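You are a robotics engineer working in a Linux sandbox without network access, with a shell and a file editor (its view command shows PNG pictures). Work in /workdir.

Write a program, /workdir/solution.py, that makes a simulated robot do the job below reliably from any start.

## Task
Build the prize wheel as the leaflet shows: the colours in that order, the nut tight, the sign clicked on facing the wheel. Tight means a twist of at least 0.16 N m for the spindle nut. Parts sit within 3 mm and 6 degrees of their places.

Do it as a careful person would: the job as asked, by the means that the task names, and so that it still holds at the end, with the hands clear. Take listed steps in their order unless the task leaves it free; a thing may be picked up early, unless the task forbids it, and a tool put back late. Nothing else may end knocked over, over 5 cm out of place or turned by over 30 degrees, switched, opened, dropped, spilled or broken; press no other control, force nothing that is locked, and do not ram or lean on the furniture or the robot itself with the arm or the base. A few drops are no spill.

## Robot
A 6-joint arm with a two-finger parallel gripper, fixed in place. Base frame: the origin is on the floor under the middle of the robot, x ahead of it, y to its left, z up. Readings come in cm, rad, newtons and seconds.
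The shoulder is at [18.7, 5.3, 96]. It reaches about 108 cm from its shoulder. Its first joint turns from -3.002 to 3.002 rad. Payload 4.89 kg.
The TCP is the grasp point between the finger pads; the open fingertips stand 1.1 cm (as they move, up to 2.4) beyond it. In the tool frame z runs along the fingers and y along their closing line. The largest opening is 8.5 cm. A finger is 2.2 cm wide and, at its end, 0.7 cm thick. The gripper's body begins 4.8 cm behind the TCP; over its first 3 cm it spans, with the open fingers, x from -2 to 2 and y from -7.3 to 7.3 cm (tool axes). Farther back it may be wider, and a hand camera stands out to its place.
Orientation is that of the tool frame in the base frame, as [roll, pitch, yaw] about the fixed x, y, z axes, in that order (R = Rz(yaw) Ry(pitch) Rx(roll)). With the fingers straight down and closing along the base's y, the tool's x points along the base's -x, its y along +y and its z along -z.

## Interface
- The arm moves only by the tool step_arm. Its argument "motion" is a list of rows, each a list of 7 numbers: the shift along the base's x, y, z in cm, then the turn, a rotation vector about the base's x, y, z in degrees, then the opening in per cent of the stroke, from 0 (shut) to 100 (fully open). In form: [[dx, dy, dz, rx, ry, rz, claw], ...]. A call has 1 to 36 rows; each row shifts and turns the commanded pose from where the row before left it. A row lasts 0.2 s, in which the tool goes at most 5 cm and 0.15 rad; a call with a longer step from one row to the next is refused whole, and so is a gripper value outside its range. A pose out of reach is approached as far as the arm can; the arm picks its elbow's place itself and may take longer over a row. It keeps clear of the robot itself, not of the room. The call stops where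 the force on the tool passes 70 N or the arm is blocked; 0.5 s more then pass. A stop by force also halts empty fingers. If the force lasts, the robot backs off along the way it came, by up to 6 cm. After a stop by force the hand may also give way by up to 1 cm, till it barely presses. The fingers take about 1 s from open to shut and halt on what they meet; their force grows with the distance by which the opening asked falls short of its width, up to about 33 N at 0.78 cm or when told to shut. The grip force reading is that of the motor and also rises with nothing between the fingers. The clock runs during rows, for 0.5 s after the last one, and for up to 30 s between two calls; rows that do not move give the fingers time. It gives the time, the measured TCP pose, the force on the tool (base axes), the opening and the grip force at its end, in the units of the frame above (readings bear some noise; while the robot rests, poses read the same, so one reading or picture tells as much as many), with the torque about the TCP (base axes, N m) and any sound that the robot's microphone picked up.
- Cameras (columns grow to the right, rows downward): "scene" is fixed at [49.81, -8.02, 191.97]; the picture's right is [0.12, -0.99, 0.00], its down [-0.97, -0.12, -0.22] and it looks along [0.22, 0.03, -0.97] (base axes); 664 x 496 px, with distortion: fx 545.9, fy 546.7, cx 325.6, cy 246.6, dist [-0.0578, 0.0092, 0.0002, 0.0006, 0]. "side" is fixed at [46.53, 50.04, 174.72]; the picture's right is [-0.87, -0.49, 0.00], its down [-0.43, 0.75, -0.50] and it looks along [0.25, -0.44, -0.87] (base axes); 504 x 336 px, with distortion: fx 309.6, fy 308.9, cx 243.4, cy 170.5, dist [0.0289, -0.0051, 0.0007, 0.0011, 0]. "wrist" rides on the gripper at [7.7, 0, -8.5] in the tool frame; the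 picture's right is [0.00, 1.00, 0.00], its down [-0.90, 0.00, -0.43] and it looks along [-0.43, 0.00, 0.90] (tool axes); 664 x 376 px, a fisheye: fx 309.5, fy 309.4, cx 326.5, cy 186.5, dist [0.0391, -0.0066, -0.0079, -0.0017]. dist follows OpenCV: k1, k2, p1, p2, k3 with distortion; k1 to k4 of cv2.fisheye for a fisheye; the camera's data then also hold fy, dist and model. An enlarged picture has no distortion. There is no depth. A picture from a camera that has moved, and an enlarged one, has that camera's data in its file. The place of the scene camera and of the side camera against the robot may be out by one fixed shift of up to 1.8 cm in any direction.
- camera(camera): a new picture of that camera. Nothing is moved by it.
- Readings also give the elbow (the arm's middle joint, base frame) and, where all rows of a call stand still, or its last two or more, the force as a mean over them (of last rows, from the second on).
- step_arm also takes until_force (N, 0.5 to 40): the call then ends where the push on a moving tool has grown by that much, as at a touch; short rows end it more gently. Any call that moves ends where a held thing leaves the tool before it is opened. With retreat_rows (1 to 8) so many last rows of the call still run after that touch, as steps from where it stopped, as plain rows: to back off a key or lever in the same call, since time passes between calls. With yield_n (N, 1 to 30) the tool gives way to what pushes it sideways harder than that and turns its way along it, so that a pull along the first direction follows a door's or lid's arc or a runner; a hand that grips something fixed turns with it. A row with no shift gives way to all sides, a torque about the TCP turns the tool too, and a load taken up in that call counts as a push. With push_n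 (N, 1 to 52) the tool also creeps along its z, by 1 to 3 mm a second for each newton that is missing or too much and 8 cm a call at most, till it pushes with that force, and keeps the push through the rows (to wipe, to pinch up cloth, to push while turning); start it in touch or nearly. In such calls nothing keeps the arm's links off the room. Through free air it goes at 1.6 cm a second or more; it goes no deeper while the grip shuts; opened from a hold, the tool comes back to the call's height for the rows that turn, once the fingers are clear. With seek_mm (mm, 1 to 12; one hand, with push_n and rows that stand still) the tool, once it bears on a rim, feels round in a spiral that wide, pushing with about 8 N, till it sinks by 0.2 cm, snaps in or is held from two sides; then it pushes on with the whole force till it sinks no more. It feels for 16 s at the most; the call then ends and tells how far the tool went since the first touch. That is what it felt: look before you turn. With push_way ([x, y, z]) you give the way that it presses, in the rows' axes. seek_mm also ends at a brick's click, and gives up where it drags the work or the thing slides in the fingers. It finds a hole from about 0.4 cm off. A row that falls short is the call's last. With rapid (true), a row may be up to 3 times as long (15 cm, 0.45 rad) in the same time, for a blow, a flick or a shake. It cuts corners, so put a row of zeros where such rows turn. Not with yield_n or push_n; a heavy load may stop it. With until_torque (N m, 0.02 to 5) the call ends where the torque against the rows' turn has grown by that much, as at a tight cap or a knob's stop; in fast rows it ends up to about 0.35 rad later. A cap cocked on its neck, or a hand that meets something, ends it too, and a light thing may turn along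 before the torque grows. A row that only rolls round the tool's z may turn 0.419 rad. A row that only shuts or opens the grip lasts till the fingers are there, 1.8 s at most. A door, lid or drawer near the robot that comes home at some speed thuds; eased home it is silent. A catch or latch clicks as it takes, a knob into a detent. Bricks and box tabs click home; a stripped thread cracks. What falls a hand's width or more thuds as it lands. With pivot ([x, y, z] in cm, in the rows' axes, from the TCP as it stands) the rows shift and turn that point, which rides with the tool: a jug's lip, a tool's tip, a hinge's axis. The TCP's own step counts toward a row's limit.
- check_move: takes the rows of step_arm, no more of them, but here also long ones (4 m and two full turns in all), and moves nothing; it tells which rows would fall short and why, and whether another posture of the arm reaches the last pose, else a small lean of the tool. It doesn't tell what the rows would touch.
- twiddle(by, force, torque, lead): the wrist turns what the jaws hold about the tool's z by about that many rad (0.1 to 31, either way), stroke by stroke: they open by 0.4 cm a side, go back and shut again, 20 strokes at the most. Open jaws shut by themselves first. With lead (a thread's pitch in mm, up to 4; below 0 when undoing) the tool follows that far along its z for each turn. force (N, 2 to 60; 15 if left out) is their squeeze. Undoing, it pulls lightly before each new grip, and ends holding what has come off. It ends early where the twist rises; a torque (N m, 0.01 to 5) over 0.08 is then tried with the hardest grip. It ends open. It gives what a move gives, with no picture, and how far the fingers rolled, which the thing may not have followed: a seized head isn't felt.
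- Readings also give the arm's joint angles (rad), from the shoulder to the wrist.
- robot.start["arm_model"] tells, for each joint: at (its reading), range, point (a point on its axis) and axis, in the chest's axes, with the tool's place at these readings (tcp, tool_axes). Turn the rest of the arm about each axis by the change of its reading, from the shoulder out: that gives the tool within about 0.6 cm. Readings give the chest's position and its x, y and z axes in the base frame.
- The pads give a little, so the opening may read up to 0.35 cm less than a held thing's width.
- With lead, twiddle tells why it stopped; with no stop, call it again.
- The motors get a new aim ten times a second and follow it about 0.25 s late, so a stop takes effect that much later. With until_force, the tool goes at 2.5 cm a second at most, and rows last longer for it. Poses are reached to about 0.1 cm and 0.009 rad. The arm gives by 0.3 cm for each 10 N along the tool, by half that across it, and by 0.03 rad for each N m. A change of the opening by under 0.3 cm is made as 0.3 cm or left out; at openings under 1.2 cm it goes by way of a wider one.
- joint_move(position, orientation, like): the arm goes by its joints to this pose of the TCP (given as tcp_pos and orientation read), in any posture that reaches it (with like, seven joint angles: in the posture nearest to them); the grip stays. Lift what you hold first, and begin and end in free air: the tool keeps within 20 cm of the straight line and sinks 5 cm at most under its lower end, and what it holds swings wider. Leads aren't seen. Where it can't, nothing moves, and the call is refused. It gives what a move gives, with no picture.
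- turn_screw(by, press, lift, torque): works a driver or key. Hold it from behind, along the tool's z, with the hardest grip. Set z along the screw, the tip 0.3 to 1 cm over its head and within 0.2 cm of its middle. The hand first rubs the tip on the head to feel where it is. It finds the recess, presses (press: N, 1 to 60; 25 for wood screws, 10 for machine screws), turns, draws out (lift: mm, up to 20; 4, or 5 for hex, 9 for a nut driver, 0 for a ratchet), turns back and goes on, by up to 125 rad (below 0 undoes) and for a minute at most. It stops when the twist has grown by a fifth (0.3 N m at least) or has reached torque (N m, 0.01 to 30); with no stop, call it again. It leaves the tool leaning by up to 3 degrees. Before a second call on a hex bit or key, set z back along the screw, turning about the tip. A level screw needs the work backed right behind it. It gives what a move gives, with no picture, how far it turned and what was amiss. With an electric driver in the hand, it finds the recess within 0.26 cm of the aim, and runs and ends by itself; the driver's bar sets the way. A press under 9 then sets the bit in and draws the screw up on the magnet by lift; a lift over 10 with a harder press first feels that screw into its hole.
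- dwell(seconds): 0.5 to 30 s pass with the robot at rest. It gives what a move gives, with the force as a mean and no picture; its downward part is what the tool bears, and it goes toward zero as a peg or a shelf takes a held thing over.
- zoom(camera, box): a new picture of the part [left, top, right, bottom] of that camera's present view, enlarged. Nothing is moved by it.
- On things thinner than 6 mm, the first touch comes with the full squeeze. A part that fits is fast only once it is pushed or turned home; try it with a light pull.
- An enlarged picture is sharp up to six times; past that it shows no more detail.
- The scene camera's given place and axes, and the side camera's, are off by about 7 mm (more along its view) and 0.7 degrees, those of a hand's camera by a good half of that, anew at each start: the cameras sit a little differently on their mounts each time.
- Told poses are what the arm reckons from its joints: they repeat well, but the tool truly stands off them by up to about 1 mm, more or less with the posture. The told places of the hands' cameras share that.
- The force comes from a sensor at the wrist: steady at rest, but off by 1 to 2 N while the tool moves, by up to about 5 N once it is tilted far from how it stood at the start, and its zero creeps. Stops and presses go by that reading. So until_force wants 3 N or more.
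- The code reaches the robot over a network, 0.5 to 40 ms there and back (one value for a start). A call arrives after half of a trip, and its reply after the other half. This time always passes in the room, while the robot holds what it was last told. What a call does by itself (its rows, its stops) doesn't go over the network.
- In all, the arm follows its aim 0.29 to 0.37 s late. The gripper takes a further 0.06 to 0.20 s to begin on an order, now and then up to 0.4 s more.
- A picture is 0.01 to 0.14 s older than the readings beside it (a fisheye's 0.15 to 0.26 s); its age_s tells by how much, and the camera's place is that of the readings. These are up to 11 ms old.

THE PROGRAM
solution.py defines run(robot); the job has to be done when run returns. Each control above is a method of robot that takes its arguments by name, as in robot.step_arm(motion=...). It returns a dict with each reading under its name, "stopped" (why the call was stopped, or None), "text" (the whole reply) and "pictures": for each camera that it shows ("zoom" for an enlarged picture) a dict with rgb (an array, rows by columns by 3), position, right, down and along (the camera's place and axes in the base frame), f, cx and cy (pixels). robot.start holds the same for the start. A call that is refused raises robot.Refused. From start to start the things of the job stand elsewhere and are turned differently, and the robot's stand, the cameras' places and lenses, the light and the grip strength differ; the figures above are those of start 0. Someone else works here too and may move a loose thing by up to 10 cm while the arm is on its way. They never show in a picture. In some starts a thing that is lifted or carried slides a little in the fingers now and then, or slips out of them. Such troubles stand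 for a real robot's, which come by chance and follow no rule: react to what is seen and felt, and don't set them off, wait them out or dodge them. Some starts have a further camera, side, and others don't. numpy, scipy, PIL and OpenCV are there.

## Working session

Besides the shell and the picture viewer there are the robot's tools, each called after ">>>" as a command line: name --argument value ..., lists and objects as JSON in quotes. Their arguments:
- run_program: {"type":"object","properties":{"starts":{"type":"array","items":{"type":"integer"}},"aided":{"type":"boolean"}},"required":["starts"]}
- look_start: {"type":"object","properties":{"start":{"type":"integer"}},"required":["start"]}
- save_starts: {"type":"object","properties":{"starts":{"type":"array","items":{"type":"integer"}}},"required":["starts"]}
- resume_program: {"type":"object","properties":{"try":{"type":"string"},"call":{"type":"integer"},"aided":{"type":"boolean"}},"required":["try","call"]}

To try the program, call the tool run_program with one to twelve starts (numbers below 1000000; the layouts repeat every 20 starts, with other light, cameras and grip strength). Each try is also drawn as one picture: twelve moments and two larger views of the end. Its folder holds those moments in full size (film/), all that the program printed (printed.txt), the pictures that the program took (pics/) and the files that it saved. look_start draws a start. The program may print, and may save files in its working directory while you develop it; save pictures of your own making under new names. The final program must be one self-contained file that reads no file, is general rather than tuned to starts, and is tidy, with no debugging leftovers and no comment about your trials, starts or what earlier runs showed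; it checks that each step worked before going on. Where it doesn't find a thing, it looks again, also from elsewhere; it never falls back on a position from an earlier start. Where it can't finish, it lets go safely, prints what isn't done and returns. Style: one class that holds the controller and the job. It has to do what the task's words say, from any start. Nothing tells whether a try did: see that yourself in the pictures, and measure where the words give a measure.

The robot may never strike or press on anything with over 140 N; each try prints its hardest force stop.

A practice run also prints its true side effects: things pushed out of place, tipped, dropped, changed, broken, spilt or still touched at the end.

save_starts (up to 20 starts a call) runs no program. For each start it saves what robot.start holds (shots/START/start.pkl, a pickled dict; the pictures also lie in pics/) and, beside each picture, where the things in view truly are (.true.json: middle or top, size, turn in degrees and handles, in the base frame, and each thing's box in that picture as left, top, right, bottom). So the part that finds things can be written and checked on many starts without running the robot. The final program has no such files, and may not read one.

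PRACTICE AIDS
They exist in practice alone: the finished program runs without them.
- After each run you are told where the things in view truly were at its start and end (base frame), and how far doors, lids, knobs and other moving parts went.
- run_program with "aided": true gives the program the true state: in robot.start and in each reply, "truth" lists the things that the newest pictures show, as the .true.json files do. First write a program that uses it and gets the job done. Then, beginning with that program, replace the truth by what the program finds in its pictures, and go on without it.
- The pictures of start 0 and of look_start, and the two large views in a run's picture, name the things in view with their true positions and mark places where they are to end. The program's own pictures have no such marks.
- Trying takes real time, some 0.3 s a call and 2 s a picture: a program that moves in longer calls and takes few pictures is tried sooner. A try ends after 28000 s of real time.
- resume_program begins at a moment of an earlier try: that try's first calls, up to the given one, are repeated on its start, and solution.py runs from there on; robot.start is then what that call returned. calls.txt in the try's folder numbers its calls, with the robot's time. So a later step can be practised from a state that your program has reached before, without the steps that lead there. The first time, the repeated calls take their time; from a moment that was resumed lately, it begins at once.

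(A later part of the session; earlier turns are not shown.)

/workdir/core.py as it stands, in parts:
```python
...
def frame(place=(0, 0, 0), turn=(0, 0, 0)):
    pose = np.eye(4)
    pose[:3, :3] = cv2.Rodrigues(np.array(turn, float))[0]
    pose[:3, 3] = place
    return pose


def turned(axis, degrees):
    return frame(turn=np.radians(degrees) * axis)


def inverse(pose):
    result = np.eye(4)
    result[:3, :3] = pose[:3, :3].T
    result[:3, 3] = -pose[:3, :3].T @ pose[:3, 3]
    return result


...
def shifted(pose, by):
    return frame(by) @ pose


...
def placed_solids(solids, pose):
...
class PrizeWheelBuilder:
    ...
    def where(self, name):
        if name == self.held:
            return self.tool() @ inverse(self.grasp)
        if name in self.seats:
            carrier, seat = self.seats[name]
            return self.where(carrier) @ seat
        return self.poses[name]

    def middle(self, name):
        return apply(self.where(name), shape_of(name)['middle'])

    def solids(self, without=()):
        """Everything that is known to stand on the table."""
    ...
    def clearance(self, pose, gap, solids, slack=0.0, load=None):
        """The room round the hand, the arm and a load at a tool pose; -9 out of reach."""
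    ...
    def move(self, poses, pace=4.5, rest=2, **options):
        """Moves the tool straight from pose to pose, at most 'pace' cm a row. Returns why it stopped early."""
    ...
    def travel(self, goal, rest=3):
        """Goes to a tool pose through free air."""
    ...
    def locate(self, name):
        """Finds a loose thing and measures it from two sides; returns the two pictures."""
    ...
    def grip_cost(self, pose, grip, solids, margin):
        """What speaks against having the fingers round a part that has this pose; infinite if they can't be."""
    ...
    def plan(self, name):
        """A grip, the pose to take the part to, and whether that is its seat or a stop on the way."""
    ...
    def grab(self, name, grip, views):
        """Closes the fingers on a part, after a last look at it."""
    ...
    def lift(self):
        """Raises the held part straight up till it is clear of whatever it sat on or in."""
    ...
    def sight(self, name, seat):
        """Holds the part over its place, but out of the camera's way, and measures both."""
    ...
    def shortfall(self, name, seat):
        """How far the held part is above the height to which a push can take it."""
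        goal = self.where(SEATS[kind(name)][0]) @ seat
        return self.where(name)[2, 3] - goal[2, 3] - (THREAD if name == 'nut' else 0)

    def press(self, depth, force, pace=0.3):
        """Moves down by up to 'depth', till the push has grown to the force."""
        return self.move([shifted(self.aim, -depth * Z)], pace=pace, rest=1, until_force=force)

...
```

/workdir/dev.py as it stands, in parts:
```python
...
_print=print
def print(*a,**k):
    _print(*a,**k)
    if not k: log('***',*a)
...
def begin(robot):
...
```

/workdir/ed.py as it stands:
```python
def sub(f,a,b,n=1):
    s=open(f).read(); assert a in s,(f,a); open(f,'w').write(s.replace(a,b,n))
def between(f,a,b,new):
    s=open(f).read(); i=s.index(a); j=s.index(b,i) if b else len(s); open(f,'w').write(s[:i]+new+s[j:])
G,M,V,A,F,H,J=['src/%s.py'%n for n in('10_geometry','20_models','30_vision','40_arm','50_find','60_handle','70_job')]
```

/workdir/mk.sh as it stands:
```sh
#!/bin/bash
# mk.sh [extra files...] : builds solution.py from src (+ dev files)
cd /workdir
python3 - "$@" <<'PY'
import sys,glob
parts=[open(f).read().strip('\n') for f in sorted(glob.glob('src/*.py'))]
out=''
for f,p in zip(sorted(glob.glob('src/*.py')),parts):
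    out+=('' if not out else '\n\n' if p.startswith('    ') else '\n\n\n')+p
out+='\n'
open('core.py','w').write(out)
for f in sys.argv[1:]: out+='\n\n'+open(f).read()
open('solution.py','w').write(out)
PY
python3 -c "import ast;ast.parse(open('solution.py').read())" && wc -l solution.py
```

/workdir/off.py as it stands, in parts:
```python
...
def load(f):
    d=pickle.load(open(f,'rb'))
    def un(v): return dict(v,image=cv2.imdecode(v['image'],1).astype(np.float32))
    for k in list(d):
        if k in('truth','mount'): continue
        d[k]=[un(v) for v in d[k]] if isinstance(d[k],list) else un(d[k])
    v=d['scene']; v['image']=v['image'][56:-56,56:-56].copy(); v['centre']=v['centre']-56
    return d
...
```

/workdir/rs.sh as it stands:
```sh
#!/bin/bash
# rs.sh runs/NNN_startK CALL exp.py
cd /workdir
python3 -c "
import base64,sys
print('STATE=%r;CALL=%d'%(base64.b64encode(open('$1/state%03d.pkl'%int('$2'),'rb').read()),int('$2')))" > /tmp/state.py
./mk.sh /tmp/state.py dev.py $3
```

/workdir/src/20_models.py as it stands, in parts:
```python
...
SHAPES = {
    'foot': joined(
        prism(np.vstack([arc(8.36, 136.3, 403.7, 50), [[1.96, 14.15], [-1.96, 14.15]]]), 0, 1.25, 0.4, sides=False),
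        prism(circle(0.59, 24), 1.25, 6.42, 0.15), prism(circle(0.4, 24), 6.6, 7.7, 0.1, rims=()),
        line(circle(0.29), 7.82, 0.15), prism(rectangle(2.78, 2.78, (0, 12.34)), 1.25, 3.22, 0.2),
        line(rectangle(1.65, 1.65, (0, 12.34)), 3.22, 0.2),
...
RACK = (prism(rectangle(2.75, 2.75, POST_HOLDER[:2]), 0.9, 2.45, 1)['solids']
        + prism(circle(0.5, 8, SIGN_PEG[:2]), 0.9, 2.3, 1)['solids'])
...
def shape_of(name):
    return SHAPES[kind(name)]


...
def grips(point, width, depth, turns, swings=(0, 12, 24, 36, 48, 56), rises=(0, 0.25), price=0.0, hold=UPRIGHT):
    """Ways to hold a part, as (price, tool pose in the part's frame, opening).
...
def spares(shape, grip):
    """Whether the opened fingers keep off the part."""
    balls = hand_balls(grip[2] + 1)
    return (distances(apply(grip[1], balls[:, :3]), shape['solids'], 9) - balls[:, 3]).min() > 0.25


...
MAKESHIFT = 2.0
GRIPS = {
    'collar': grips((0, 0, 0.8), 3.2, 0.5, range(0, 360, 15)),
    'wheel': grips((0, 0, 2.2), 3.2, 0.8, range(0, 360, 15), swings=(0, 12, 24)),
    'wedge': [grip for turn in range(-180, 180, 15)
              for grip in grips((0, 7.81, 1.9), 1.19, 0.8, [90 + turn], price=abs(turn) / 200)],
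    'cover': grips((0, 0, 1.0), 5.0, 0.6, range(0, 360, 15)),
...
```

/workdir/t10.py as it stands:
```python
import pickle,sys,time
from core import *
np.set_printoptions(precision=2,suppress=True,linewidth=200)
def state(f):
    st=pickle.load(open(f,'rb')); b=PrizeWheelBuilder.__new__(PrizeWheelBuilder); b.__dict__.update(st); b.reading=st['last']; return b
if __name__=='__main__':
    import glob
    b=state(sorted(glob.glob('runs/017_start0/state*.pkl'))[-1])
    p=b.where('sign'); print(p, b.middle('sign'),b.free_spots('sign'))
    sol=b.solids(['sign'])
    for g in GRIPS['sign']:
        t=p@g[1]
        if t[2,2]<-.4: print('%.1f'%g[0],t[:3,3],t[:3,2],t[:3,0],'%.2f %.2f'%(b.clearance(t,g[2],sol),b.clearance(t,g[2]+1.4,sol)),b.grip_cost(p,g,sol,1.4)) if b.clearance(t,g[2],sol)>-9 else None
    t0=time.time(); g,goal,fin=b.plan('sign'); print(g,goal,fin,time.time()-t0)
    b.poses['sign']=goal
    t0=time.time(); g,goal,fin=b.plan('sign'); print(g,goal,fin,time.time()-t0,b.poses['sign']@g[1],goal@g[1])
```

View /workdir/shots/11/pics/000_scene.png

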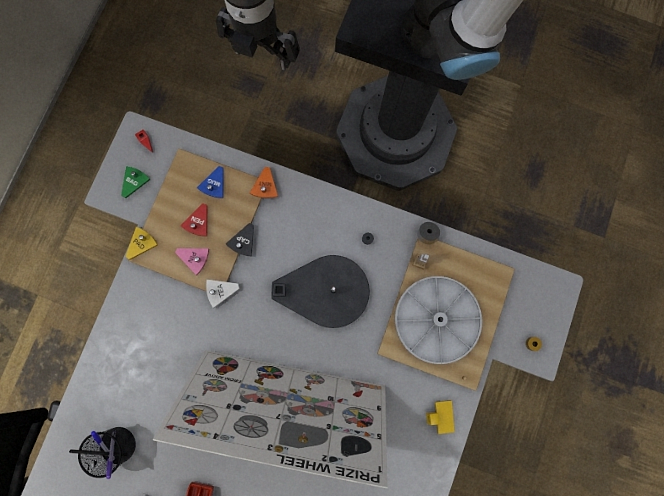

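```bash
cd /workdir && cat > t14.py <<'E'
from t10 import *
import json,glob
TN={'prize wheel foot':'foot','spinning wheel':'wheel','prize wheel sign':'sign','prize wheel leaflet':'leaflet'}
def tpose(n,t): return frame(t['centre'])@turned(Z,t['yaw'])@turned(X,t['tilt'] if t['tilt']>50 else 0)@frame(-shape_of(n)['middle'])
def layout(s):
    t={}
    for f in glob.glob(f'shots/{s}/pics/*.true.json'):
        d=json.load(open(f))
        for o in (d if isinstance(d,list) else d.get('things',d)): t[TN.get(o['name'])]=o
    b=state('runs/022_start13/state375.pkl'); b.table=75
    b.shoulder=np.array(pickle.load(open(f'shots/{s}/start.pkl','rb'))['arm_model']['point'][0])+pickle.load(open(f'shots/{s}/start.pkl','rb'))['chest position']
    b.poses['foot']=tpose('foot',t['foot']); b.poses['sign']=tpose('sign',t['sign'])
    b.poses['wheel board']=shifted(tpose('wheel',t['wheel']),-.9*Z)@turned(Z,90)@frame((-2.8,1.45,0)); b.fixtures=placed_solids(RACK,b.poses['wheel board'])
    b.poses['wedge board']=shifted(b.poses['wheel board'],[0,-58,0])
    b.poses['leaflet']=frame(t['leaflet']['centre'])@turned(Z,t['leaflet']['yaw'])@turned(X,60.75)@frame(-SHAPES['leaflet']['middle']) if 'leaflet' in t else frame((200,0,0))
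    return b,t
if __name__=='__main__':
    b,t=layout(int(sys.argv[1]))
    p=b.where('sign'); print(p,b.middle('sign'),b.shoulder,t.keys(),b.poses['wheel board'])
    sol=b.solids(['sign'])
    for g in GRIPS['sign']:
        T=p@g[1]
        if T[2,2]<-.4 and b.clearance(T,g[2],sol)>-9: print('%.1f w%.1f'%(g[0],g[2]),T[:3,3],T[:3,2],T[:3,0],'%.2f %.2f'%(b.clearance(T,g[2],sol),b.clearance(T,min(8.5,g[2]+1.4),sol)),b.grip_cost(p,g,sol,1.4))
E
python3 t14.py 11
```

```text
[[-0.91 -0.09 -0.4  94.18]
 [-0.41  0.21  0.89 29.94]
 [ 0.    0.97 -0.22 76.67]
 [ 0.    0.    0.    1.  ]] [93.  32.6 76. ] [ 6.02  0.02 95.99] dict_keys(['foot', None, 'wheel', 'sign']) [[ 1.    0.    0.   69.8 ]
 [ 0.    1.    0.   26.25]
 [ 0.    0.    1.   75.02]
 [ 0.    0.    0.    1.  ]]
```

```bash
cd /workdir && python3 - <<'E'
from ed import *
between(M,"    'sign': (grips((0, 0, 4.6)","}\n\n# For each part","""    'sign': (grips((0, 0, 4.6), 0.56, 1.0, (0, 180), swings=(0, 12, 24), rises=(0,))
             + [grip for side in (-1, 1) for height, width, depth, price in
                ((3.2, 6.95, 0.7, 0), (2.5, 6.95, 0.7, 1), (0.6, 2.42, 0.5, 0), (0.2, 2.42, 0, 1))
                for grip in grips((0, 0, height), width, depth, (90, 270), range(0, 61, 10), price=MAKESHIFT + price,
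                                  hold=turned(X, 90 * side)) if spares(SHAPES['sign'], grip)]
             + [grip for side in (-1, 1) for grip in grips((0, 0.47 * side, 2.98), 6.1, 0.35, (0, 180), rises=(0,),
                                                           price=MAKESHIFT + 4, hold=turned(X, 103 * side))]),
""")
E
./mk.sh dev.py; python3 t14.py 11; time python3 t13.py
```

```text
1558 solution.py
[[-0.91 -0.09 -0.4  94.18]
 [-0.41  0.21  0.89 29.94]
 [ 0.    0.97 -0.22 76.67]
 [ 0.    0.    0.    1.  ]] [93.  32.6 76. ] [ 6.02  0.02 95.99] dict_keys(['foot', None, 'wheel', 'sign']) [[ 1.    0.    0.   69.8 ]
 [ 0.    1.    0.   26.25]
 [ 0.    0.    1.   75.02]
 [ 0.    0.    0.    1.  ]]
7.0 w6.1 [92.44 32.23 77.33] [ 0.37  0.17 -0.91] [-0.83 -0.37 -0.41] 0.19 0.55 0.6022765781927689
8.2 w6.1 [91.89 31.99 77.14] [ 0.76  0.34 -0.56] [-0.51 -0.23 -0.83] -3.38 -3.38 inf
7.9 w6.1 [92.01 32.04 77.25] [ 0.68  0.3  -0.67] [-0.61 -0.27 -0.74] -1.06 -1.06 inf
6.5 w6.1 [92.72 32.35 77.23] [ 0.19  0.08 -0.98] [-0.89 -0.4  -0.21] 0.19 0.58 0.3023020050650355
7.4 w6.1 [92.21 32.13 77.33] [ 0.54  0.24 -0.81] [-0.74 -0.33 -0.59] 0.19 0.51 0.9020217641452911
422
0 | False | [ 6.    0.   95.98] | w2.4 p3.2 17>17 (12s) | w7.0 p4.1 53>50 (1s) | w0.6 p0.0 0>0 (0s)
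1 | False | [ 6.    0.01 96.  ] | w2.4 p2.0 0>13 (14s) | w7.0 p3.7 43>60 (0s) | w0.6 p0.0 0>0 (0s)
2 | False | [ 5.99  0.01 96.01] | w0.6 p0.0 0>0 (0s)
3 | False | [ 5.99  0.   96.  ] | w2.4 p2.4 3>3 (13s) | w7.0 p3.7 43>60 (0s) | w0.6 p0.0 0>0 (0s)
4 | False | [ 5.99  0.01 95.99] | w7.0 p2.8 17>7 (12s) | w7.0 p4.0 63>40 (1s) | w0.6 p0.0 0>0 (0s)
5 | False | [ 6.01 -0.01 96.01] | w7.0 p3.6 53>50 (1s) | w0.6 p0.0 0>0 (0s)
6 | False | [ 6.    0.01 96.01] | w7.0 p4.7 43>60 (0s) | w0.6 p0.0 0>0 (0s)
7 | False | [ 6.  0. 96.] | w7.0 p4.7 30>60 (0s) | w0.6 p0.0 0>0 (0s)
8 | False | [ 6.    0.01 96.01] | w7.0 p3.7 43>60 (1s) | w0.6 p0.0 0>0 (0s)
9 | False | [ 6.01 -0.01 96.  ] | w2.4 p2.4 8>3 (13s) | w7.0 p4.0 63>40 (1s) | w0.6 p0.0 0>0 (0s)
10 | False | [ 6.    0.03 95.99] | w7.0 p2.4 3>3 (13s) | w7.0 p4.0 63>40 (1s) | w0.6 p0.0 0>0 (0s)
11 | False | [ 6.02  0.02 95.99] | w6.1 p6.5 12>12 (12s) | w7.0 p3.7 43>60 (1s) | w0.6 p0.0 0>0 (0s)
12 | False | [ 6.    0.   95.98] | w0.6 p0.0 0>0 (0s)
13 | False | [ 6.  0. 96.] | w2.4 p3.4 23>23 (11s) | w7.0 p3.7 43>60 (0s) | w0.6 p0.0 0>0 (0s)
14 | False | [ 6.    0.01 95.99] | w7.0 p3.2 17>17 (12s) | w7.0 p4.0 63>40 (1s) | w0.6 p0.0 0>0 (0s)
15 | False | [ 6.   -0.02 96.  ] | w7.0 p3.7 43>60 (0s) | w0.6 p0.0 0>0 (0s)
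16 | False | [ 6.   -0.01 96.  ] | w7.0 p3.7 43>60 (0s) | w0.6 p0.0 0>0 (0s)
17 | False | [ 6.01  0.   96.  ] | w2.4 p2.4 3>3 (12s) | w7.0 p4.0 63>40 (0s) | w0.6 p0.0 0>0 (0s)
18 | False | [ 5.98  0.   95.98] | w7.0 p3.2 43>60 (0s) | w0.6 p0.0 0>0 (0s)
19 | False | [ 5.99  0.   95.99] | w7.0 p2.8 7>7 (11s) | w7.0 p4.0 63>40 (1s) | w0.6 p0.0 0>0 (0s)
real	2m24.113s
user	2m24.157s
sys	0m0.091s
```

>>> run_program --starts '[11,13,3,6,7,8]' --aided true

```text
start 11: the program ran to its end; ended at 1002 s after 432 calls; force stops 0; side effects: none; picture: runs/023_start11/film.png
truly, at the start (base frame, cm): prize wheel foot middle [75.9, -2.9, 78.9], turned -160.0 degrees; bearing collar middle [70.0, 47.6, 75.8], turned -143.0 degrees; spinning wheel middle [72.6, 24.8, 77.4], turned -90.0 degrees; red prize wedge middle [70.2, -36.2, 77.3], turned -90.0 degrees; white prize wedge middle [83.8, -24.2, 77.3], turned -145.0 degrees; blue prize wedge middle [60.2, -36.2, 77.3], turned -90.0 degrees; yellow prize wedge middle [81.4, -47.2, 77.3], turned 71.0 degrees; green prize wedge middle [67.8, -55.5, 76.4], turned 83.0 degrees; pink prize wedge middle [79.3, -34.4, 77.3], turned -2.0 degrees; black prize wedge middle [70.7, -24.2, 77.3], turned -94.0 degrees; orange prize wedge middle [56.2, -24.6, 77.3], turned -75.0 degrees; hub cover middle [54.2, 16.2, 76.7], turned 61.0 degrees; pointer post middle [61.3, 16.5, 80.2], turned -90.0 degrees; pointer arrow middle [56.9, -56.4, 75.6], turned 145.0 degrees; spindle nut middle [60.3, 3.2, 75.7], turned -74.0 degrees; prize wheel sign middle [93.0, 32.6, 76.0], turned -156.0 degrees
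truly, at the end (base frame, cm): prize wheel foot middle [75.9, -2.9, 78.9], turned -160.0 degrees; bearing collar middle [74.9, -0.2, 77.0], turned 171.0 degrees; spinning wheel middle [74.9, -0.2, 79.3], turned -163.0 degrees; red prize wedge middle [76.5, -5.5, 79.8], turned -163.0 degrees; white prize wedge middle [72.2, -5.2, 79.8], turned 152.0 degrees; blue prize wedge middle [69.4, -1.8, 79.8], turned 107.0 degrees; yellow prize wedge middle [69.9, 2.5, 79.8], turned 62.0 degrees; green prize wedge middle [73.2, 5.3, 79.8], turned 16.0 degrees; pink prize wedge middle [77.5, 4.8, 79.8], turned -28.0 degrees; black prize wedge middle [80.3, 1.5, 79.8], turned -73.0 degrees; orange prize wedge middle [79.9, -2.8, 79.8], turned -118.0 degrees; hub cover middle [74.9, -0.2, 80.4], turned 43.0 degrees; pointer post middle [79.2, -11.8, 80.5], turned -70.0 degrees; pointer arrow middle [78.5, -10.0, 82.8], turned -160.0 degrees; spindle nut middle [74.9, -0.2, 82.4], turned -100.0 degrees; prize wheel sign middle [79.2, -11.8, 86.4], turned -159.0 degrees
Setback: the yellow does not go into its place.
The prize wheel is built.

start 13: the program ran to its end; ended at 980 s after 419 calls; force stops 0; side effects: none; picture: runs/023_start13/film.png
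truly, at the start (base frame, cm): prize wheel foot middle [72.7, 7.2, 78.9], turned -107.0 degrees; bearing collar middle [56.6, 51.4, 75.8], turned 158.0 degrees; spinning wheel middle [73.3, 34.7, 77.4], turned -90.0 degrees; red prize wedge middle [70.2, -26.2, 77.3], turned -90.0 degrees; white prize wedge middle [80.2, -18.3, 77.3], turned -90.0 degrees; blue prize wedge middle [71.5, -35.0, 77.3], turned -79.0 degrees; yellow prize wedge middle [81.7, -9.7, 76.4], turned -88.0 degrees; green prize wedge middle [63.8, -47.3, 76.4], turned -27.0 degrees; pink prize wedge middle [83.5, -29.1, 77.3], turned 103.0 degrees; black prize wedge middle [70.2, -18.3, 77.3], turned -90.0 degrees; orange prize wedge middle [57.0, -11.5, 76.8], turned 125.0 degrees; hub cover middle [55.1, 15.2, 76.0], turned 4.0 degrees; pointer post middle [62.0, 26.4, 80.2], turned -90.0 degrees; pointer arrow middle [55.4, -31.3, 76.5], turned -57.0 degrees; spindle nut middle [53.9, 34.3, 76.3], turned -96.0 degrees; prize wheel sign middle [90.0, 43.2, 76.0], turned -3.0 degrees
truly, at the end (base frame, cm): prize wheel foot middle [72.7, 7.2, 78.9], turned -107.0 degrees; bearing collar middle [70.0, 8.0, 77.0], turned 94.0 degrees; spinning wheel middle [70.0, 8.0, 79.3], turned -108.0 degrees; red prize wedge middle [75.3, 6.3, 79.8], turned -108.0 degrees; white prize wedge middle [72.5, 3.0, 79.8], turned -153.0 degrees; blue prize wedge middle [68.2, 2.7, 79.8], turned 162.0 degrees; yellow prize wedge middle [65.0, 5.5, 79.8], turned 117.0 degrees; green prize wedge middle [64.7, 9.8, 79.8], turned 72.0 degrees; pink prize wedge middle [67.4, 13.1, 79.8], turned 27.0 degrees; black prize wedge middle [71.8, 13.4, 79.8], turned -18.0 degrees; orange prize wedge middle [75.1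, 10.6, 79.8], turned -63.0 degrees; hub cover middle [70.0, 8.0, 80.4], turned 3.0 degrees; pointer post middle [81.8, 4.4, 80.5], turned -107.0 degrees; pointer arrow middle [80.0, 5.0, 82.8], turned -107.0 degrees; spindle nut middle [70.0, 8.1, 82.4], turned -151.0 degrees; prize wheel sign middle [81.8, 4.4, 86.4], turned -107.0 degrees
Setback: the sign has slipped out of the fingers.
The prize wheel is built.

start 3: the program ran to its end; ended at 1000 s after 415 calls; force stops 0; side effects: none; picture: runs/023_start3/film.png
truly, at the start (base frame, cm): prize wheel foot middle [65.0, -4.0, 78.9], turned -94.0 degrees; bearing collar middle [44.0, 12.1, 75.8], turned 61.0 degrees; spinning wheel middle [63.3, 24.7, 77.4], turned -90.0 degrees; red prize wedge middle [60.5, -36.4, 77.3], turned -90.0 degrees; white prize wedge middle [71.5, -20.8, 76.8], turned 142.0 degrees; blue prize wedge middle [45.2, -34.0, 77.2], turned 20.0 degrees; yellow prize wedge middle [78.0, -46.0, 77.0], turned -46.0 degrees; green prize wedge middle [48.5, -47.0, 77.3], turned -25.0 degrees; pink prize wedge middle [70.5, -36.4, 77.3], turned -90.0 degrees; black prize wedge middle [58.7, -23.7, 77.2], turned 77.0 degrees; orange prize wedge middle [46.2, 2.8, 76.4], turned -46.0 degrees; hub cover middle [58.0, 46.4, 76.0], turned -116.0 degrees; pointer post middle [52.0, 16.4, 80.2], turned -90.0 degrees; pointer arrow middle [46.6, -7.9, 75.6], turned -108.0 degrees; spindle nut middle [49.8, 43.4, 75.7], turned -93.0 degrees; prize wheel sign middle [79.8, 30.4, 76.0], turned -19.0 degrees
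truly, at the end (base frame, cm): prize wheel foot middle [64.9, -4.0, 78.9], turned -94.0 degrees; bearing collar middle [62.1, -3.8, 77.0], turned 35.0 degrees; spinning wheel middle [62.1, -3.8, 79.3], turned -90.0 degrees; red prize wedge middle [67.7, -3.9, 79.8], turned -91.0 degrees; white prize wedge middle [66.0, -7.8, 79.8], turned -135.0 degrees; blue prize wedge middle [62.0, -9.5, 79.8], turned 180.0 degrees; yellow prize wedge middle [58.0, -7.8, 79.8], turned 135.0 degrees; green prize wedge middle [56.4, -3.8, 79.8], turned 90.0 degrees; pink prize wedge middle [58.0, 0.2, 79.8], turned 45.0 degrees; black prize wedge middle [62.1, 1.8, 79.8], turned 0.0 degrees; orange prize wedge middle [66.1, 0.2, 79.8], turned -46.0 degrees; hub cover middle [62.1, -3.8, 80.4], turned -156.0 degrees; pointer post middle [74.5, -4.6, 80.5], turned -94.0 degrees; pointer arrow middle [72.5, -4.5, 82.8], turned -94.0 degrees; spindle nut middle [62.1, -3.8, 82.4], turned -151.0 degrees; prize wheel sign middle [74.5, -4.6, 86.4], turned -94.0 degrees
Setback: the green has slipped out of the fingers.
The prize wheel is built.

start 6: the program ran to its end; ended at 953 s after 409 calls; force stops 0; side effects: none; picture: runs/023_start6/film.png
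truly, at the start (base frame, cm): prize wheel foot middle [80.6, -1.4, 78.9], turned -161.0 degrees; bearing collar middle [58.9, 4.0, 75.8], turned -120.0 degrees; spinning wheel middle [78.3, 24.7, 77.4], turned -90.0 degrees; red prize wedge middle [75.2, -36.2, 77.3], turned -90.0 degrees; white prize wedge middle [89.3, -20.6, 76.4], turned 91.0 degrees; blue prize wedge middle [75.4, -20.1, 76.4], turned -92.0 degrees; yellow prize wedge middle [85.2, -44.1, 77.3], turned -90.0 degrees; green prize wedge middle [75.2, -44.1, 77.3], turned -90.0 degrees; pink prize wedge middle [86.2, -34.1, 77.3], turned -56.0 degrees; black prize wedge middle [60.6, -24.9, 77.3], turned -162.0 degrees; orange prize wedge middle [70.0, -54.6, 76.4], turned -173.0 degrees; hub cover middle [73.7, 44.3, 76.0], turned 126.0 degrees; pointer post middle [67.0, 16.4, 80.2], turned -90.0 degrees; pointer arrow middle [65.5, -44.1, 76.5], turned -90.0 degrees; spindle nut middle [57.9, 21.3, 75.7], turned -65.0 degrees; prize wheel sign middle [95.4, 31.7, 76.0], turned -133.0 degrees
truly, at the end (base frame, cm): prize wheel foot middle [80.6, -1.4, 78.9], turned -161.0 degrees; bearing collar middle [79.6, 1.3, 77.0], turned -123.0 degrees; spinning wheel middle [79.6, 1.4, 79.3], turned -169.0 degrees; red prize wedge middle [80.7, -4.2, 79.8], turned -169.0 degrees; white prize wedge middle [76.5, -3.3, 79.8], turned 146.0 degrees; blue prize wedge middle [74.0, 0.3, 79.8], turned 101.0 degrees; yellow prize wedge middle [74.9, 4.5, 79.8], turned 56.0 degrees; green prize wedge middle [78.5, 7.0, 79.8], turned 11.0 degrees; pink prize wedge middle [82.7, 6.0, 79.8], turned -34.0 degrees; black prize wedge middle [85.2, 2.4, 79.8], turned -79.0 degrees; orange prize wedge middle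 [84.3, -1.9, 79.8], turned -124.0 degrees; hub cover middle [79.6, 1.3, 80.4], turned 48.0 degrees; pointer post middle [83.7, -10.4, 80.5], turned -71.0 degrees; pointer arrow middle [83.1, -8.5, 82.8], turned -161.0 degrees; spindle nut middle [79.6, 1.4, 82.4], turned -71.0 degrees; prize wheel sign middle [83.7, -10.4, 86.4], turned -161.0 degrees
Setback: the orange has been moved.
Setback: the cover has slipped out of the fingers.
The prize wheel is built.

start 7: the program ran to its end; ended at 951 s after 398 calls; force stops 0; side effects: none; picture: runs/023_start7/film.png
truly, at the start (base frame, cm): prize wheel foot middle [72.0, -11.3, 78.9], turned -111.0 degrees; bearing collar middle [53.8, 27.8, 75.8], turned 134.0 degrees; spinning wheel middle [73.3, 14.7, 77.4], turned -90.0 degrees; red prize wedge middle [72.5, -45.1, 77.3], turned -93.0 degrees; white prize wedge middle [83.0, -31.5, 77.0], turned -179.0 degrees; blue prize wedge middle [61.8, -49.5, 77.3], turned -179.0 degrees; yellow prize wedge middle [82.1, -53.4, 77.3], turned -93.0 degrees; green prize wedge middle [72.1, -56.9, 77.3], turned -70.0 degrees; pink prize wedge middle [82.5, -45.6, 77.3], turned -93.0 degrees; black prize wedge middle [72.9, -31.6, 77.1], turned 162.0 degrees; orange prize wedge middle [58.0, -30.5, 77.0], turned 42.0 degrees; hub cover middle [70.3, 37.3, 76.0], turned 70.0 degrees; pointer post middle [62.0, 6.4, 80.2], turned -90.0 degrees; pointer arrow middle [68.4, -65.6, 75.6], turned -118.0 degrees; spindle nut middle [54.1, 7.1, 75.7], turned -23.0 degrees; prize wheel sign middle [88.5, 21.2, 76.2], turned -131.0 degrees
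truly, at the end (base frame, cm): prize wheel foot middle [72.0, -11.3, 78.9], turned -111.0 degrees; bearing collar middle [69.3, -10.3, 77.0], turned 129.0 degrees; spinning wheel middle [69.3, -10.3, 79.3], turned -112.0 degrees; red prize wedge middle [74.6, -12.5, 79.8], turned -112.0 degrees; white prize wedge middle [71.5, -15.5, 79.8], turned -157.0 degrees; blue prize wedge middle [67.2, -15.5, 79.8], turned 158.0 degrees; yellow prize wedge middle [64.1, -12.5, 79.8], turned 113.0 degrees; green prize wedge middle [64.1, -8.2, 79.8], turned 68.0 degrees; pink prize wedge middle [67.1, -5.1, 79.8], turned 23.0 degrees; black prize wedge middle [71.5, -5.1, 79.8], turned -22.0 degrees; orange prize wedge middle [74.6, -8.1, 79.8], turned -67.0 degrees; hub cover middle [69.3, -10.3, 80.4], turned 36.0 degrees; pointer post middle [80.9, -14.7, 80.5], turned -111.0 degrees; pointer arrow middle [79.1, -14.0, 82.8], turned -111.0 degrees; spindle nut middle [69.3, -10.3, 82.4], turned -24.0 degrees; prize wheel sign middle [80.9, -14.7, 86.4], turned -110.0 degrees
The prize wheel is built.

start 8: the program ran to its end; ended at 918 s after 389 calls; force stops 0; side effects: none; picture: runs/023_start8/film.png
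truly, at the start (base frame, cm): prize wheel foot middle [70.1, -14.4, 78.9], turned -20.0 degrees; bearing collar middle [62.6, 35.2, 75.8], turned 27.0 degrees; spinning wheel middle [68.3, 14.7, 77.4], turned -90.0 degrees; red prize wedge middle [63.4, -51.5, 77.3], turned -13.0 degrees; white prize wedge middle [74.9, -34.1, 77.3], turned 164.0 degrees; blue prize wedge middle [53.4, -64.4, 76.4], turned -32.0 degrees; yellow prize wedge middle [75.2, -55.4, 77.3], turned -94.0 degrees; green prize wedge middle [53.1, -37.6, 77.3], turned -104.0 degrees; pink prize wedge middle [72.9, -45.6, 77.3], turned -89.0 degrees; black prize wedge middle [62.7, -37.9, 77.3], turned -89.0 degrees; orange prize wedge middle [51.3, -18.5, 76.4], turned -111.0 degrees; hub cover middle [52.0, 0.3, 76.0], turned 155.0 degrees; pointer post middle [57.0, 6.4, 80.2], turned -90.0 degrees; pointer arrow middle [51.5, -55.6, 76.5], turned 82.0 degrees; spindle nut middle [48.8, -6.7, 75.7], turned 141.0 degrees; prize wheel sign middle [86.7, 22.5, 76.0], turned -117.0 degrees
truly, at the end (base frame, cm): prize wheel foot middle [70.1, -14.4, 78.9], turned -20.0 degrees; bearing collar middle [69.1, -17.1, 77.0], turned -21.0 degrees; spinning wheel middle [69.1, -17.2, 79.3], turned -17.0 degrees; red prize wedge middle [70.8, -11.7, 79.8], turned -16.0 degrees; white prize wedge middle [74.1, -14.5, 79.8], turned -62.0 degrees; blue prize wedge middle [74.6, -18.8, 79.8], turned -107.0 degrees; yellow prize wedge middle [71.8, -22.2, 79.8], turned -152.0 degrees; green prize wedge middle [67.5, -22.5, 79.8], turned 163.0 degrees; pink prize wedge middle [64.2, -19.9, 79.8], turned 118.0 degrees; black prize wedge middle [63.8, -15.5, 79.8], turned 73.0 degrees; orange prize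 wedge middle [66.5, -12.2, 79.8], turned 28.0 degrees; hub cover middle [69.1, -17.1, 80.4], turned -176.0 degrees; pointer post middle [73.3, -5.5, 80.5], turned -109.0 degrees; pointer arrow middle [72.7, -7.3, 82.8], turned -19.0 degrees; spindle nut middle [69.1, -17.1, 82.4], turned 129.0 degrees; prize wheel sign middle [73.3, -5.5, 86.4], turned -20.0 degrees
The prize wheel is built.
```

```bash
cd /workdir && ./lv.py runs/023_start*
```

```text
===== runs/023_start11
 #86 located red 0.78 [ 70.3 -36.2 77. ] err [ 0.08 0.01 -0.31] tilt 0.6/0 
 #103 located red 0.63 [76.7 -5.4 79.5] err [ 0.04 -0.02 -0.27] tilt 0.3/0 aside 0.01 above -0.03 turn 0.6
 #149 located yellow 0.87 [ 81.5 -47.2 77. ] err [ 0.07 0.03 -0.34] tilt 0.3/0 
 #160 pushed yellow False short 0.36
 #166 pushed yellow False short 0.36
 #172 pushed yellow False short 0.38
*** Setback: the yellow does not go into its place.
 #224 located pink 0.86 [ 79.4 -34.4 77. ] err [ 0.05 0.04 -0.33] tilt 0.4/0 
 #232 load pink [0.75 0.88] moved [-0.03 -0.02 0.01] [ 0.1 0.6 -0.1] err [-0.02 0.05 -0.29] tilt 0.8/0
 #245 located black 0.76 [ 70.8 -24.2 77. ] err [ 0.1 0.01 -0.33] tilt 0.3/0 
 #262 located black 0.81 [80.5 1.6 79.5] err [ 0.17 0.09 -0.31] tilt 1.4/0 aside 0.19 above -0.05 turn 1.1
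 #283 located orange 0.82 [80. -2.8 79.5] err [ 0.07 0.03 -0.31] tilt 0.8/0 aside 0.08 above -0.08 turn 0.8
 #355 located arrow 0.77 [ 57. -56.4 75.5] err [ 0.09 -0.01 -0.06] tilt 2.8/0 
*** The prize wheel is built.
steps {'yellow': [145, 177, 194], 'sign': [372, 388, 404, 424]}
===== runs/023_start13
 #87 located red 0.83 [ 70.2 -26.2 77. ] err [ 0.04 -0.04 -0.27] tilt 0.6/0 
 #182 pushed green False short 0.34
 #237 located black 0.73 [71.8 13.4 79.5] err [ 0.02 0. -0.27] tilt 0.7/0 aside 0.14 above -0.12 turn 1.1
 plan nut False price 3.92 width 2.71 tool tilt 42 -> 48 2.9s [58.75 40.57 75.81]
 #374 step p [ 63.01 -20.9 82.26] f [-0.1 0. -1. ] gap 0.0 | stopped in row 36: the held thing left the tool; the commanded pose is now the measured one
*** Setback: the sign has slipped out of the fingers.
*** The prize wheel is built.
steps {'nut': [280, 296, 317], 'sign': [363, 375, 391, 411]}
===== runs/023_start3
 #74 track foot True [0.79] moved [0.02 0.02 0. ] [0. 0. 3.] err [-0.06 0.18 -0.11] tilt 0.0/0
 #145 located blue 0.88 [62.1 -9.4 79.5] err [-0.04 -0.03 -0.27] tilt 0.7/0 aside 0.06 above -0.11 turn 0.6
 seat yellow [0.88 0.81] before [0.15 0.26 3.29] after [ 0.08 -0.01 0.07]
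 #177 step p [ 50.61 -35.12 81.84] f [0.3 0.3 0.5] gap 0.0 | stopped in row 9: the held thing left the tool; the commanded pose is now the measured one
*** Setback: the green has slipped out of the fingers.
 #180 recognise green False [ 48.38 -35.32 76.28] 2.5 err [ 0.18 5.28 -1.02] tilt 0.4/0
 #201 located green 0.70 [56.3 -3.7 80. ] err [-0.12 0.06 0.15] tilt 1.8/0 aside 0.12 above 0.22 turn 2.2
 seat green [0.79 0.77] before [0.15 0.31 2.01] after [ 0.04 -0.02 0.53]
 #354 located arrow 0.85 [72.5 -4.5 82.7] err [ 0.06 0.04 -0.01] tilt 10.2/3 aside 0.04 above -0.03 turn 10.2
 seat arrow [0.83 0.88] before [ 0.02 -0.03 10.19] after [0.1 0.02 1.07]
*** The prize wheel is built.
steps {'green': [166, 178, 197], 'sign': [354, 370, 387, 407]}
===== runs/023_start6
 #75 track foot True [0.74] moved [0.03 0. 0. ] [-0. 0. -2.9] err [-0.23 -0.02 -0.09] tilt 0.0/0
 seat blue [0.86 0.77] before [0.08 0.24 2.92] after [ 0.04 -0. 0.32]
 #230 located black 0.81 [85.2 2.5 79.4] err [ 0.01 0.05 -0.36] tilt 1.1/0 aside 0.15 above -0.26 turn 1.4
 seat black [0.78 0.81] before [ 0.17 -0.23 1.64] after [0.05 0.05 0.21]
 #237 refit orange False [0.76 0.9 0.07] err [ 4.95 1.76 -0.21] tilt 0.2/0
*** Setback: the orange has been moved.
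 #240 recognise orange False [ 70.05 -54.54 76.19] 2.5 err [ 4.95 1.76 -0.21] tilt 0.2/0
 #272 step p [80.04 10.82 85.58] f [-0.4 -0.4 0.5] gap 0.56 | stopped in row 17: the held thing left the tool; the commanded pose is now the measured one
*** Setback: the cover has slipped out of the fingers.
 #275 recognise cover False [80.08 10.81 79.86] 2.5 err [ 0.88 -4.89 2.96] tilt 0.1/0
 #338 step push_n=12 seek_mm=3 [0.19, 0.08, -1.79] stopped in row 3: it s
 seat post [0.74 0.81] before [0.08 0.05 1.34] after [0.08 0.05 1.34]
*** The prize wheel is built.
steps {'orange': [230, 238, 257], 'cover': [261, 273, 292], 'sign': [365, 381, 401]}
===== runs/023_start7
 #103 located red 0.65 [ 74.3 -12.4 80.1] err [-0.19 0.03 0.27] tilt 5.1/0 aside 0.19 above 0.30 turn 5.2
 seat red [0.77 0.73] before [0.09 0.29 5.25] after [ 0.06 -0.01 0.49]
 #166 located yellow 0.76 [ 64. -12.5 80. ] err [-0.09 -0.01 0.16] tilt 3.0/0 aside 0.07 above 0.15 turn 4.0
 #229 located black 0.69 [71.3 -5. 79.8] err [-0.18 0.05 0.05] tilt 1.1/0 aside 0.07 above 0.04 turn 0.9
 #263 track foot True [0.85] moved [-0. -0.02 -0. ] [-0. -0. -1.5] err [-0.09 -0.19 0.02] tilt 0.0/0
 plan nut False price 3.46 width 2.71 tool tilt 24 -> 24 3.1s [ 61.26 -35.6 75.98]
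 #337 located arrow 0.77 [ 68.2 -65.5 76. ] err [-0.17 0.11 0.37] tilt 4.5/0 
 #345 load arrow [0.73 0.87] moved [-0.11 0.05 -0.02] [-0.1 -1.9 0.2] err [-0.18 0.05 0.23] tilt 1.7/4
 #366 load sign [0.34 0.86] moved [ 0.11 -0.08 -0.03] [-0.2 1.2 -0.5] err [-0.01 -0.06 0.19] tilt 1.0/0
*** The prize wheel is built.
steps {'nut': [271, 287, 308], 'sign': [354, 370, 390]}
===== runs/023_start8
 #224 pushed black False short 0.29
*** The prize wheel is built.
steps {'sign': [345, 361, 381]}
```

```bash
cd /workdir && sed -n 1,12p runs/023_start11/log.txt | cut -c1-170; grep -n -A32 '#145 step yellow' runs/023_start11/log.txt | cut -c1-170; grep -h 'pushed' runs/02[0-3]_start*/log.txt | grep -E 'red|white|blue|yellow|green|pink|black|orange' | awk '{print $6}' | sort -n | uniq -c | awk '{printf "%s:%s ",$2,$1}'
```

```text
  #29 located foot 0.57 [75.9 -2.9 78.8] err [-0.03  0.04 -0.06] tilt 0.1/0 
#39 survey table 74.86 ['red', 'white', 'blue', 'yellow', 'green', 'pink', 'black', 'orange']
#39 step collar t=58
  #44 located collar 0.91 [70.  47.7 75.5] err [-0.03  0.12 -0.25] tilt 0.5/0 
  #52 load collar [0.93 0.99] moved [-0.02  0.01  0.01] [ 0.1  0.  -0.1] err [ 0.01  0.   -0.14] tilt 0.1/0
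  #53 track foot True [0.7] moved [0.01 0.02 0.  ] [ 0.   0.  -0.1] err [-0.01  0.06 -0.19] tilt 0.0/0
   #55 step until_force=5 p [74.93 -0.12 78.62] f [-0.2  0.6  0.2] gap 3.2 | stopped in row 28: force
  #55 pushed collar True short 0.00
#57 step collar t=131
  #61 located collar 0.95 [74.9 -0.1 76.9] err [ 0.02  0.09 -0.12] tilt 0.5/0 aside 0.01 above 0.02 turn 0.5
  seat collar [0.96 0.96] before [0.01 0.02 0.5 ] after [0.01 0.01 0.21]
#61 step wheel t=136
51:#145 step yellow t=285
52-  #149 located yellow 0.87 [ 81.5 -47.2  77. ] err [ 0.07  0.03 -0.34] tilt 0.3/0 
53-  #157 load yellow [0.62 0.88] moved [0.05 0.03 0.02] [ 0.5  0.2 -0.3] err [-0.01  0.12 -0.16] tilt 1.9/2
54-  #158 track wheel True [0.68] moved [-0.02  0.06 -0.03] [ 0.1 -0.1  0.3] err [ 0.04  0.14 -0.17] tilt 1.4/1
55-   #160 step until_force=5 p [67.89  3.33 82.05] f [ 0.2 -0.2 -0.2] gap 1.2 | stopped in row 7: force
56-  #160 pushed yellow False short 0.36
57-  #163 load yellow [0.79 0.88] moved [-0.01 -0.01  0.02] [-0.1 -0.2 -0.2] err [ 0.01  0.13 -0.23] tilt 1.7/2
58-  #164 track wheel True [0.68] moved [ 0.01 -0.02 -0.  ] [-0.2  0.1  0.4] err [ 0.05  0.13 -0.17] tilt 1.2/1
59-   #166 step until_force=5 p [67.93  3.28 82.08] f [0.1 0.5 0.1] gap 1.2 | stopped in row 7: force
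60-  #166 pushed yellow False short 0.36
61-  #169 load yellow [0.65 0.89] moved [-0.   -0.04  0.01] [ 0.1 -0.  -0.4] err [ 0.04  0.03 -0.13] tilt 1.5/1
62-  #170 track wheel True [0.7] moved [ 0.   -0.02  0.01] [ 0.3 -0.3 -0. ] err [ 0.05  0.1  -0.17] tilt 1.6/1
63-   #172 step until_force=5 p [67.9   3.25 82.04] f [-0.3  0.3  0.6] gap 1.2 | stopped in row 7: force
64-  #172 pushed yellow False short 0.38
65-*** Setback: the yellow does not go into its place.
66-   #175 step until_force=3 p [59.27 32.93 79.26] f [-0.1  0.3  0.9] gap 1.2 | stopped in row 12: force
67-#177 step yellow t=345
68-  #181 located yellow 0.78 [61.2 32.  77. ] err [ 0.03  0.06 -0.26] tilt 0.3/0 
69-  #189 load yellow [0.8  0.91] moved [-0.04 -0.01 -0.  ] [ 0.3 -0.1  0. ] err [-0.02  0.06 -0.25] tilt 1.7/1
70-  #190 track wheel True [0.73] moved [ 0.01 -0.07  0.04] [-0.7  0.4  0.2] err [ 0.07  0.05 -0.13] tilt 0.8/1
71-   #192 step until_force=5 p [67.9   3.24 81.67] f [-0.8  0.7  4.6] gap 1.2 | 
72-  #192 pushed yellow True short 0.00
73-#194 step yellow t=376
74-  #198 located yellow 0.82 [70.   2.3 79.5] err [ 0.06  0.02 -0.25] tilt 0.3/0 aside 0.07 above -0.06 turn 1.0
75-  #198 track wheel True [0.76 0.77] moved [ 0.01  0.03 -0.02] [-0.4  0.3 -0.1] err [ 0.09 -0.01 -0.14] tilt 0.3/0
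76-  seat yellow [0.83 0.83] before [ 0.03 -0.05  0.51] after [ 0.03 -0.03  0.5 ]
77-#198 step green t=383
78-  #202 located green 0.81 [ 67.9 -55.5  76.3] err [ 0.12  0.03 -0.12] tilt 0.5/0 
79-  #211 load green [0.71 0.86] moved [ 0.04 -0.02  0.04] [ 0.3 -0.2  0.5] err [ 0.1  -0.03 -0.16] tilt 0.6/1
80-  #212 track wheel True [0.76] moved [-0.02  0.02  0.04] [-0.1  0.1  0. ] err [ 0.07  0.01 -0.11] tilt 0.2/0
81-   #214 step until_force=5 p [72.4   7.39 81.66] f [ 0.  -0.3  4.4] gap 1.2 | 
82-  #214 pushed green True short 0.00
83-#216 step green t=425
-0.00:9 0.00:93 0.29:2 0.32:1 0.34:1 0.36:2 0.38:1 0.41:2 0.42:3 0.45:1 0.46:3 
```

```bash
cd /workdir && grep -A14 '#166 step green' runs/023_start13/log.txt | cut -c1-170;  grep -A16 'step black' runs/023_start8/log.txt | head -20| cut -c1-170; for d in runs/02[0-3]_start*; do echo $d $(grep -h 'survey' $d/log.txt | cut -c1-30) $(grep -h 'located' $d/log.txt | grep -o 'err \[[^]]*\]' | sed 's/[][]/ /g' | awk '{s+=$4;n++} END {if(n) print s/n}'); done
```

```text
#209 step black t=405
  #213 located black 0.82 [ 62.8 -37.9  77.2] err [ 0.08  0.02 -0.14] tilt 0.5/0 
  #221 load black [0.6  0.85] moved [-0.1   0.03 -0.05] [-0.6 -0.1 -0.3] err [-0.11  0.03 -0.13] tilt 0.4/1
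  #222 track wheel True [0.81] moved [-0.    0.03  0.02] [-0.  -0.1  0.1] err [ 0.02  0.01 -0.04] tilt 0.2/0
   #224 step until_force=5 p [ 61.64 -15.03  82.27] f [ 1.1  0.3 -0.4] gap 1.2 | stopped in row 7: force
  #224 pushed black False short 0.29
  #227 load black [0.8  0.89] moved [ 0.01 -0.02  0.  ] [-0.2 -0.4 -0.4] err [-0.12  0.   -0.22] tilt 0.2/2
  #228 track wheel True [0.8] moved [ 0.03 -0.04  0.  ] [ 0.  -0.  -0.4] err [ 0.05 -0.03 -0.04] tilt 0.2/0
   #230 step until_force=5 p [ 61.7  -15.06  82.05] f [-0.1  0.5  1.6] gap 1.2 | stopped in row 8: force
  #230 pushed black True short 0.00
#232 step black t=447
  #236 located black 0.80 [ 63.8 -15.6  79.6] err [-0.   -0.07 -0.16] tilt 0.6/0 aside 0.05 above -0.08 turn 1.1
  #236 track wheel True [0.75 0.73] moved [ 0.   -0.02 -0.03] [ 0.2 -0.  -0.6] err [ 0.05  0.05 -0.07] tilt 0.4/0
  seat black [0.83 0.84] before [ 0.03 -0.05  0.97] after [ 0.02 -0.02  0.72]
#236 step orange t=457
  #240 located orange 0.86 [ 51.3 -18.5  76.4] err [ 0.   -0.01 -0.05] tilt 0.9/0 
  #248 load orange [0.74 0.89] moved [ 0.04 -0.05  0.05] [0.1 0.  0.1] err [ 0.03 -0.12 -0.04] tilt 0.5/1
  #249 track wheel True [0.77] moved [ 0.01 -0.02  0.02] [ 0.1 -0.  -0. ] err [ 0.06  0.02 -0.04] tilt 0.5/0
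   #251 step until_force=5 p [ 65.46 -10.24  81.86] f [0.4 0.5 1.4] gap 1.2 | stopped in row 8: force
  #251 pushed orange True short 0.00
runs/020_start1 #38 survey table 74.98 ['red', 0.103333
runs/020_start2 #39 survey table 75.00 ['red', -0.0641176
runs/020_start4 #39 survey table 74.95 ['red', -0.101818
runs/021_start1 #38 survey table 74.99 ['red', -0.0675
runs/021_start13 #40 survey table 74.93 ['red', -0.122647
runs/021_start5 #39 survey table 74.96 ['red', -0.04375
runs/021_start9 #39 survey table 74.93 ['red', -0.112424
runs/022_start13 -0.0858824
runs/023_start11 #39 survey table 74.86 ['red', -0.197647
runs/023_start13 #40 survey table 74.92 ['red', -0.124118
runs/023_start3 #39 survey table 74.94 ['red', -0.13
runs/023_start6 #40 survey table 74.95 ['red', -0.112059
runs/023_start7 #39 survey table 75.07 ['red', 0.00454545
runs/023_start8 #39 survey table 74.96 ['red', -0.086875
```

```bash
cd /workdir && cat e0.py; cat > e20.py <<'E'
def run(robot):
    b=begin(robot)
    name=[n for n in b.order if n not in b.seats][0]
    views=b.locate(name); grip,goal,final=b.plan(name); b.grab(name,grip,views); b.lift()
    seat=inverse(b.where('wheel'))@goal
    for y in (-.24,-.12,0,.12,.24,.36):
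        b.sight(name,seat); row=[]
        tool=b.where('wheel')@seat@b.grasp
        b.travel(shifted(tool,1.6*Z))
        for x in (0,-.08,.08,-.16,.16,-.24,.24):
            tool=b.where('wheel')@seat@frame((x,y,0))@b.grasp
            b.move([shifted(tool,1.5*Z),shifted(tool,1.0*Z)],pace=.5,rest=3)
            b.press(b.shortfall(name,seat)+.4,5)
            row.append((x,b.shortfall(name,seat)))
            b.move([shifted(b.aim,1.2*Z)],pace=.5)
        _print('y %.2f'%y,' '.join('%5.2f'%s for x,s in sorted(row)))
        b.lift()
E
./rs.sh runs/023_start11 145 e20.py
```

```text
1580 solution.py
```

>>> resume_program --try "023_start11" --call 145 --aided true

```text
start 11: the program ran to its end; ended at 551 s after 166 calls; force stops 0; side effects: prize wheel wedge yellow is still touched; picture: runs/024_start11/film.png
truly, at the start (base frame, cm): prize wheel foot middle [75.9, -2.9, 78.9], turned -160.0 degrees; bearing collar middle [70.0, 47.6, 75.8], turned -143.0 degrees; spinning wheel middle [72.6, 24.8, 77.4], turned -90.0 degrees; red prize wedge middle [70.2, -36.2, 77.3], turned -90.0 degrees; white prize wedge middle [83.8, -24.2, 77.3], turned -145.0 degrees; blue prize wedge middle [60.2, -36.2, 77.3], turned -90.0 degrees; yellow prize wedge middle [81.4, -47.2, 77.3], turned 71.0 degrees; green prize wedge middle [67.8, -55.5, 76.4], turned 83.0 degrees; pink prize wedge middle [79.3, -34.4, 77.3], turned -2.0 degrees; black prize wedge middle [70.7, -24.2, 77.3], turned -94.0 degrees; orange prize wedge middle [56.2, -24.6, 77.3], turned -75.0 degrees; hub cover middle [54.2, 16.2, 76.7], turned 61.0 degrees; pointer post middle [61.3, 16.5, 80.2], turned -90.0 degrees; pointer arrow middle [56.9, -56.4, 75.6], turned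 145.0 degrees; spindle nut middle [60.3, 3.2, 75.7], turned -74.0 degrees; prize wheel sign middle [93.0, 32.6, 76.0], turned -156.0 degrees
truly, at the end (base frame, cm): prize wheel foot middle [75.9, -2.9, 78.9], turned -160.0 degrees; bearing collar middle [74.9, -0.2, 77.0], turned 172.0 degrees; spinning wheel middle [75.0, -0.2, 79.3], turned -155.0 degrees; red prize wedge middle [77.3, -5.3, 79.8], turned -155.0 degrees; white prize wedge middle [73.0, -5.5, 79.8], turned 160.0 degrees; blue prize wedge middle [69.8, -2.6, 79.8], turned 115.0 degrees; yellow prize wedge middle [69.3, 2.2, 83.9], turned 69.0 degrees; green prize wedge middle [67.8, -55.5, 76.4], turned 83.0 degrees; pink prize wedge middle [79.3, -34.4, 77.3], turned -2.0 degrees; black prize wedge middle [70.7, -24.2, 77.3], turned -94.0 degrees; orange prize wedge middle [56.2, -24.6, 77.3], turned -75.0 degrees; hub cover middle [54.2, 16.2, 76.7], turned 61.0 degrees; pointer post middle [61.3, 16.5, 80.2], turned -90.0 degrees; pointer arrow middle [56.9, -56.4, 75.6], turned 145.0 degrees; spindle nut middle [60.3, 3.2, 75.7], turned -74.0 degrees; prize wheel sign middle [93.0, 32.6, 76.0], turned -156.0 degrees
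y -0.24  0.61  0.54  0.51  0.43  0.51  0.58  0.58
y -0.12  0.43  0.52  0.43  0.38  0.38  0.50  0.52
y 0.00  0.32 -0.04  0.35 -0.02 -0.06  0.55  0.57
y 0.12 -0.06 -0.03 -0.02  0.00 -0.03  0.53  0.55
y 0.24  0.47 -0.04  0.26  0.38  0.34  0.40  0.33
y 0.36  0.44  0.40  0.44  0.43  0.42  0.47  0.44
```

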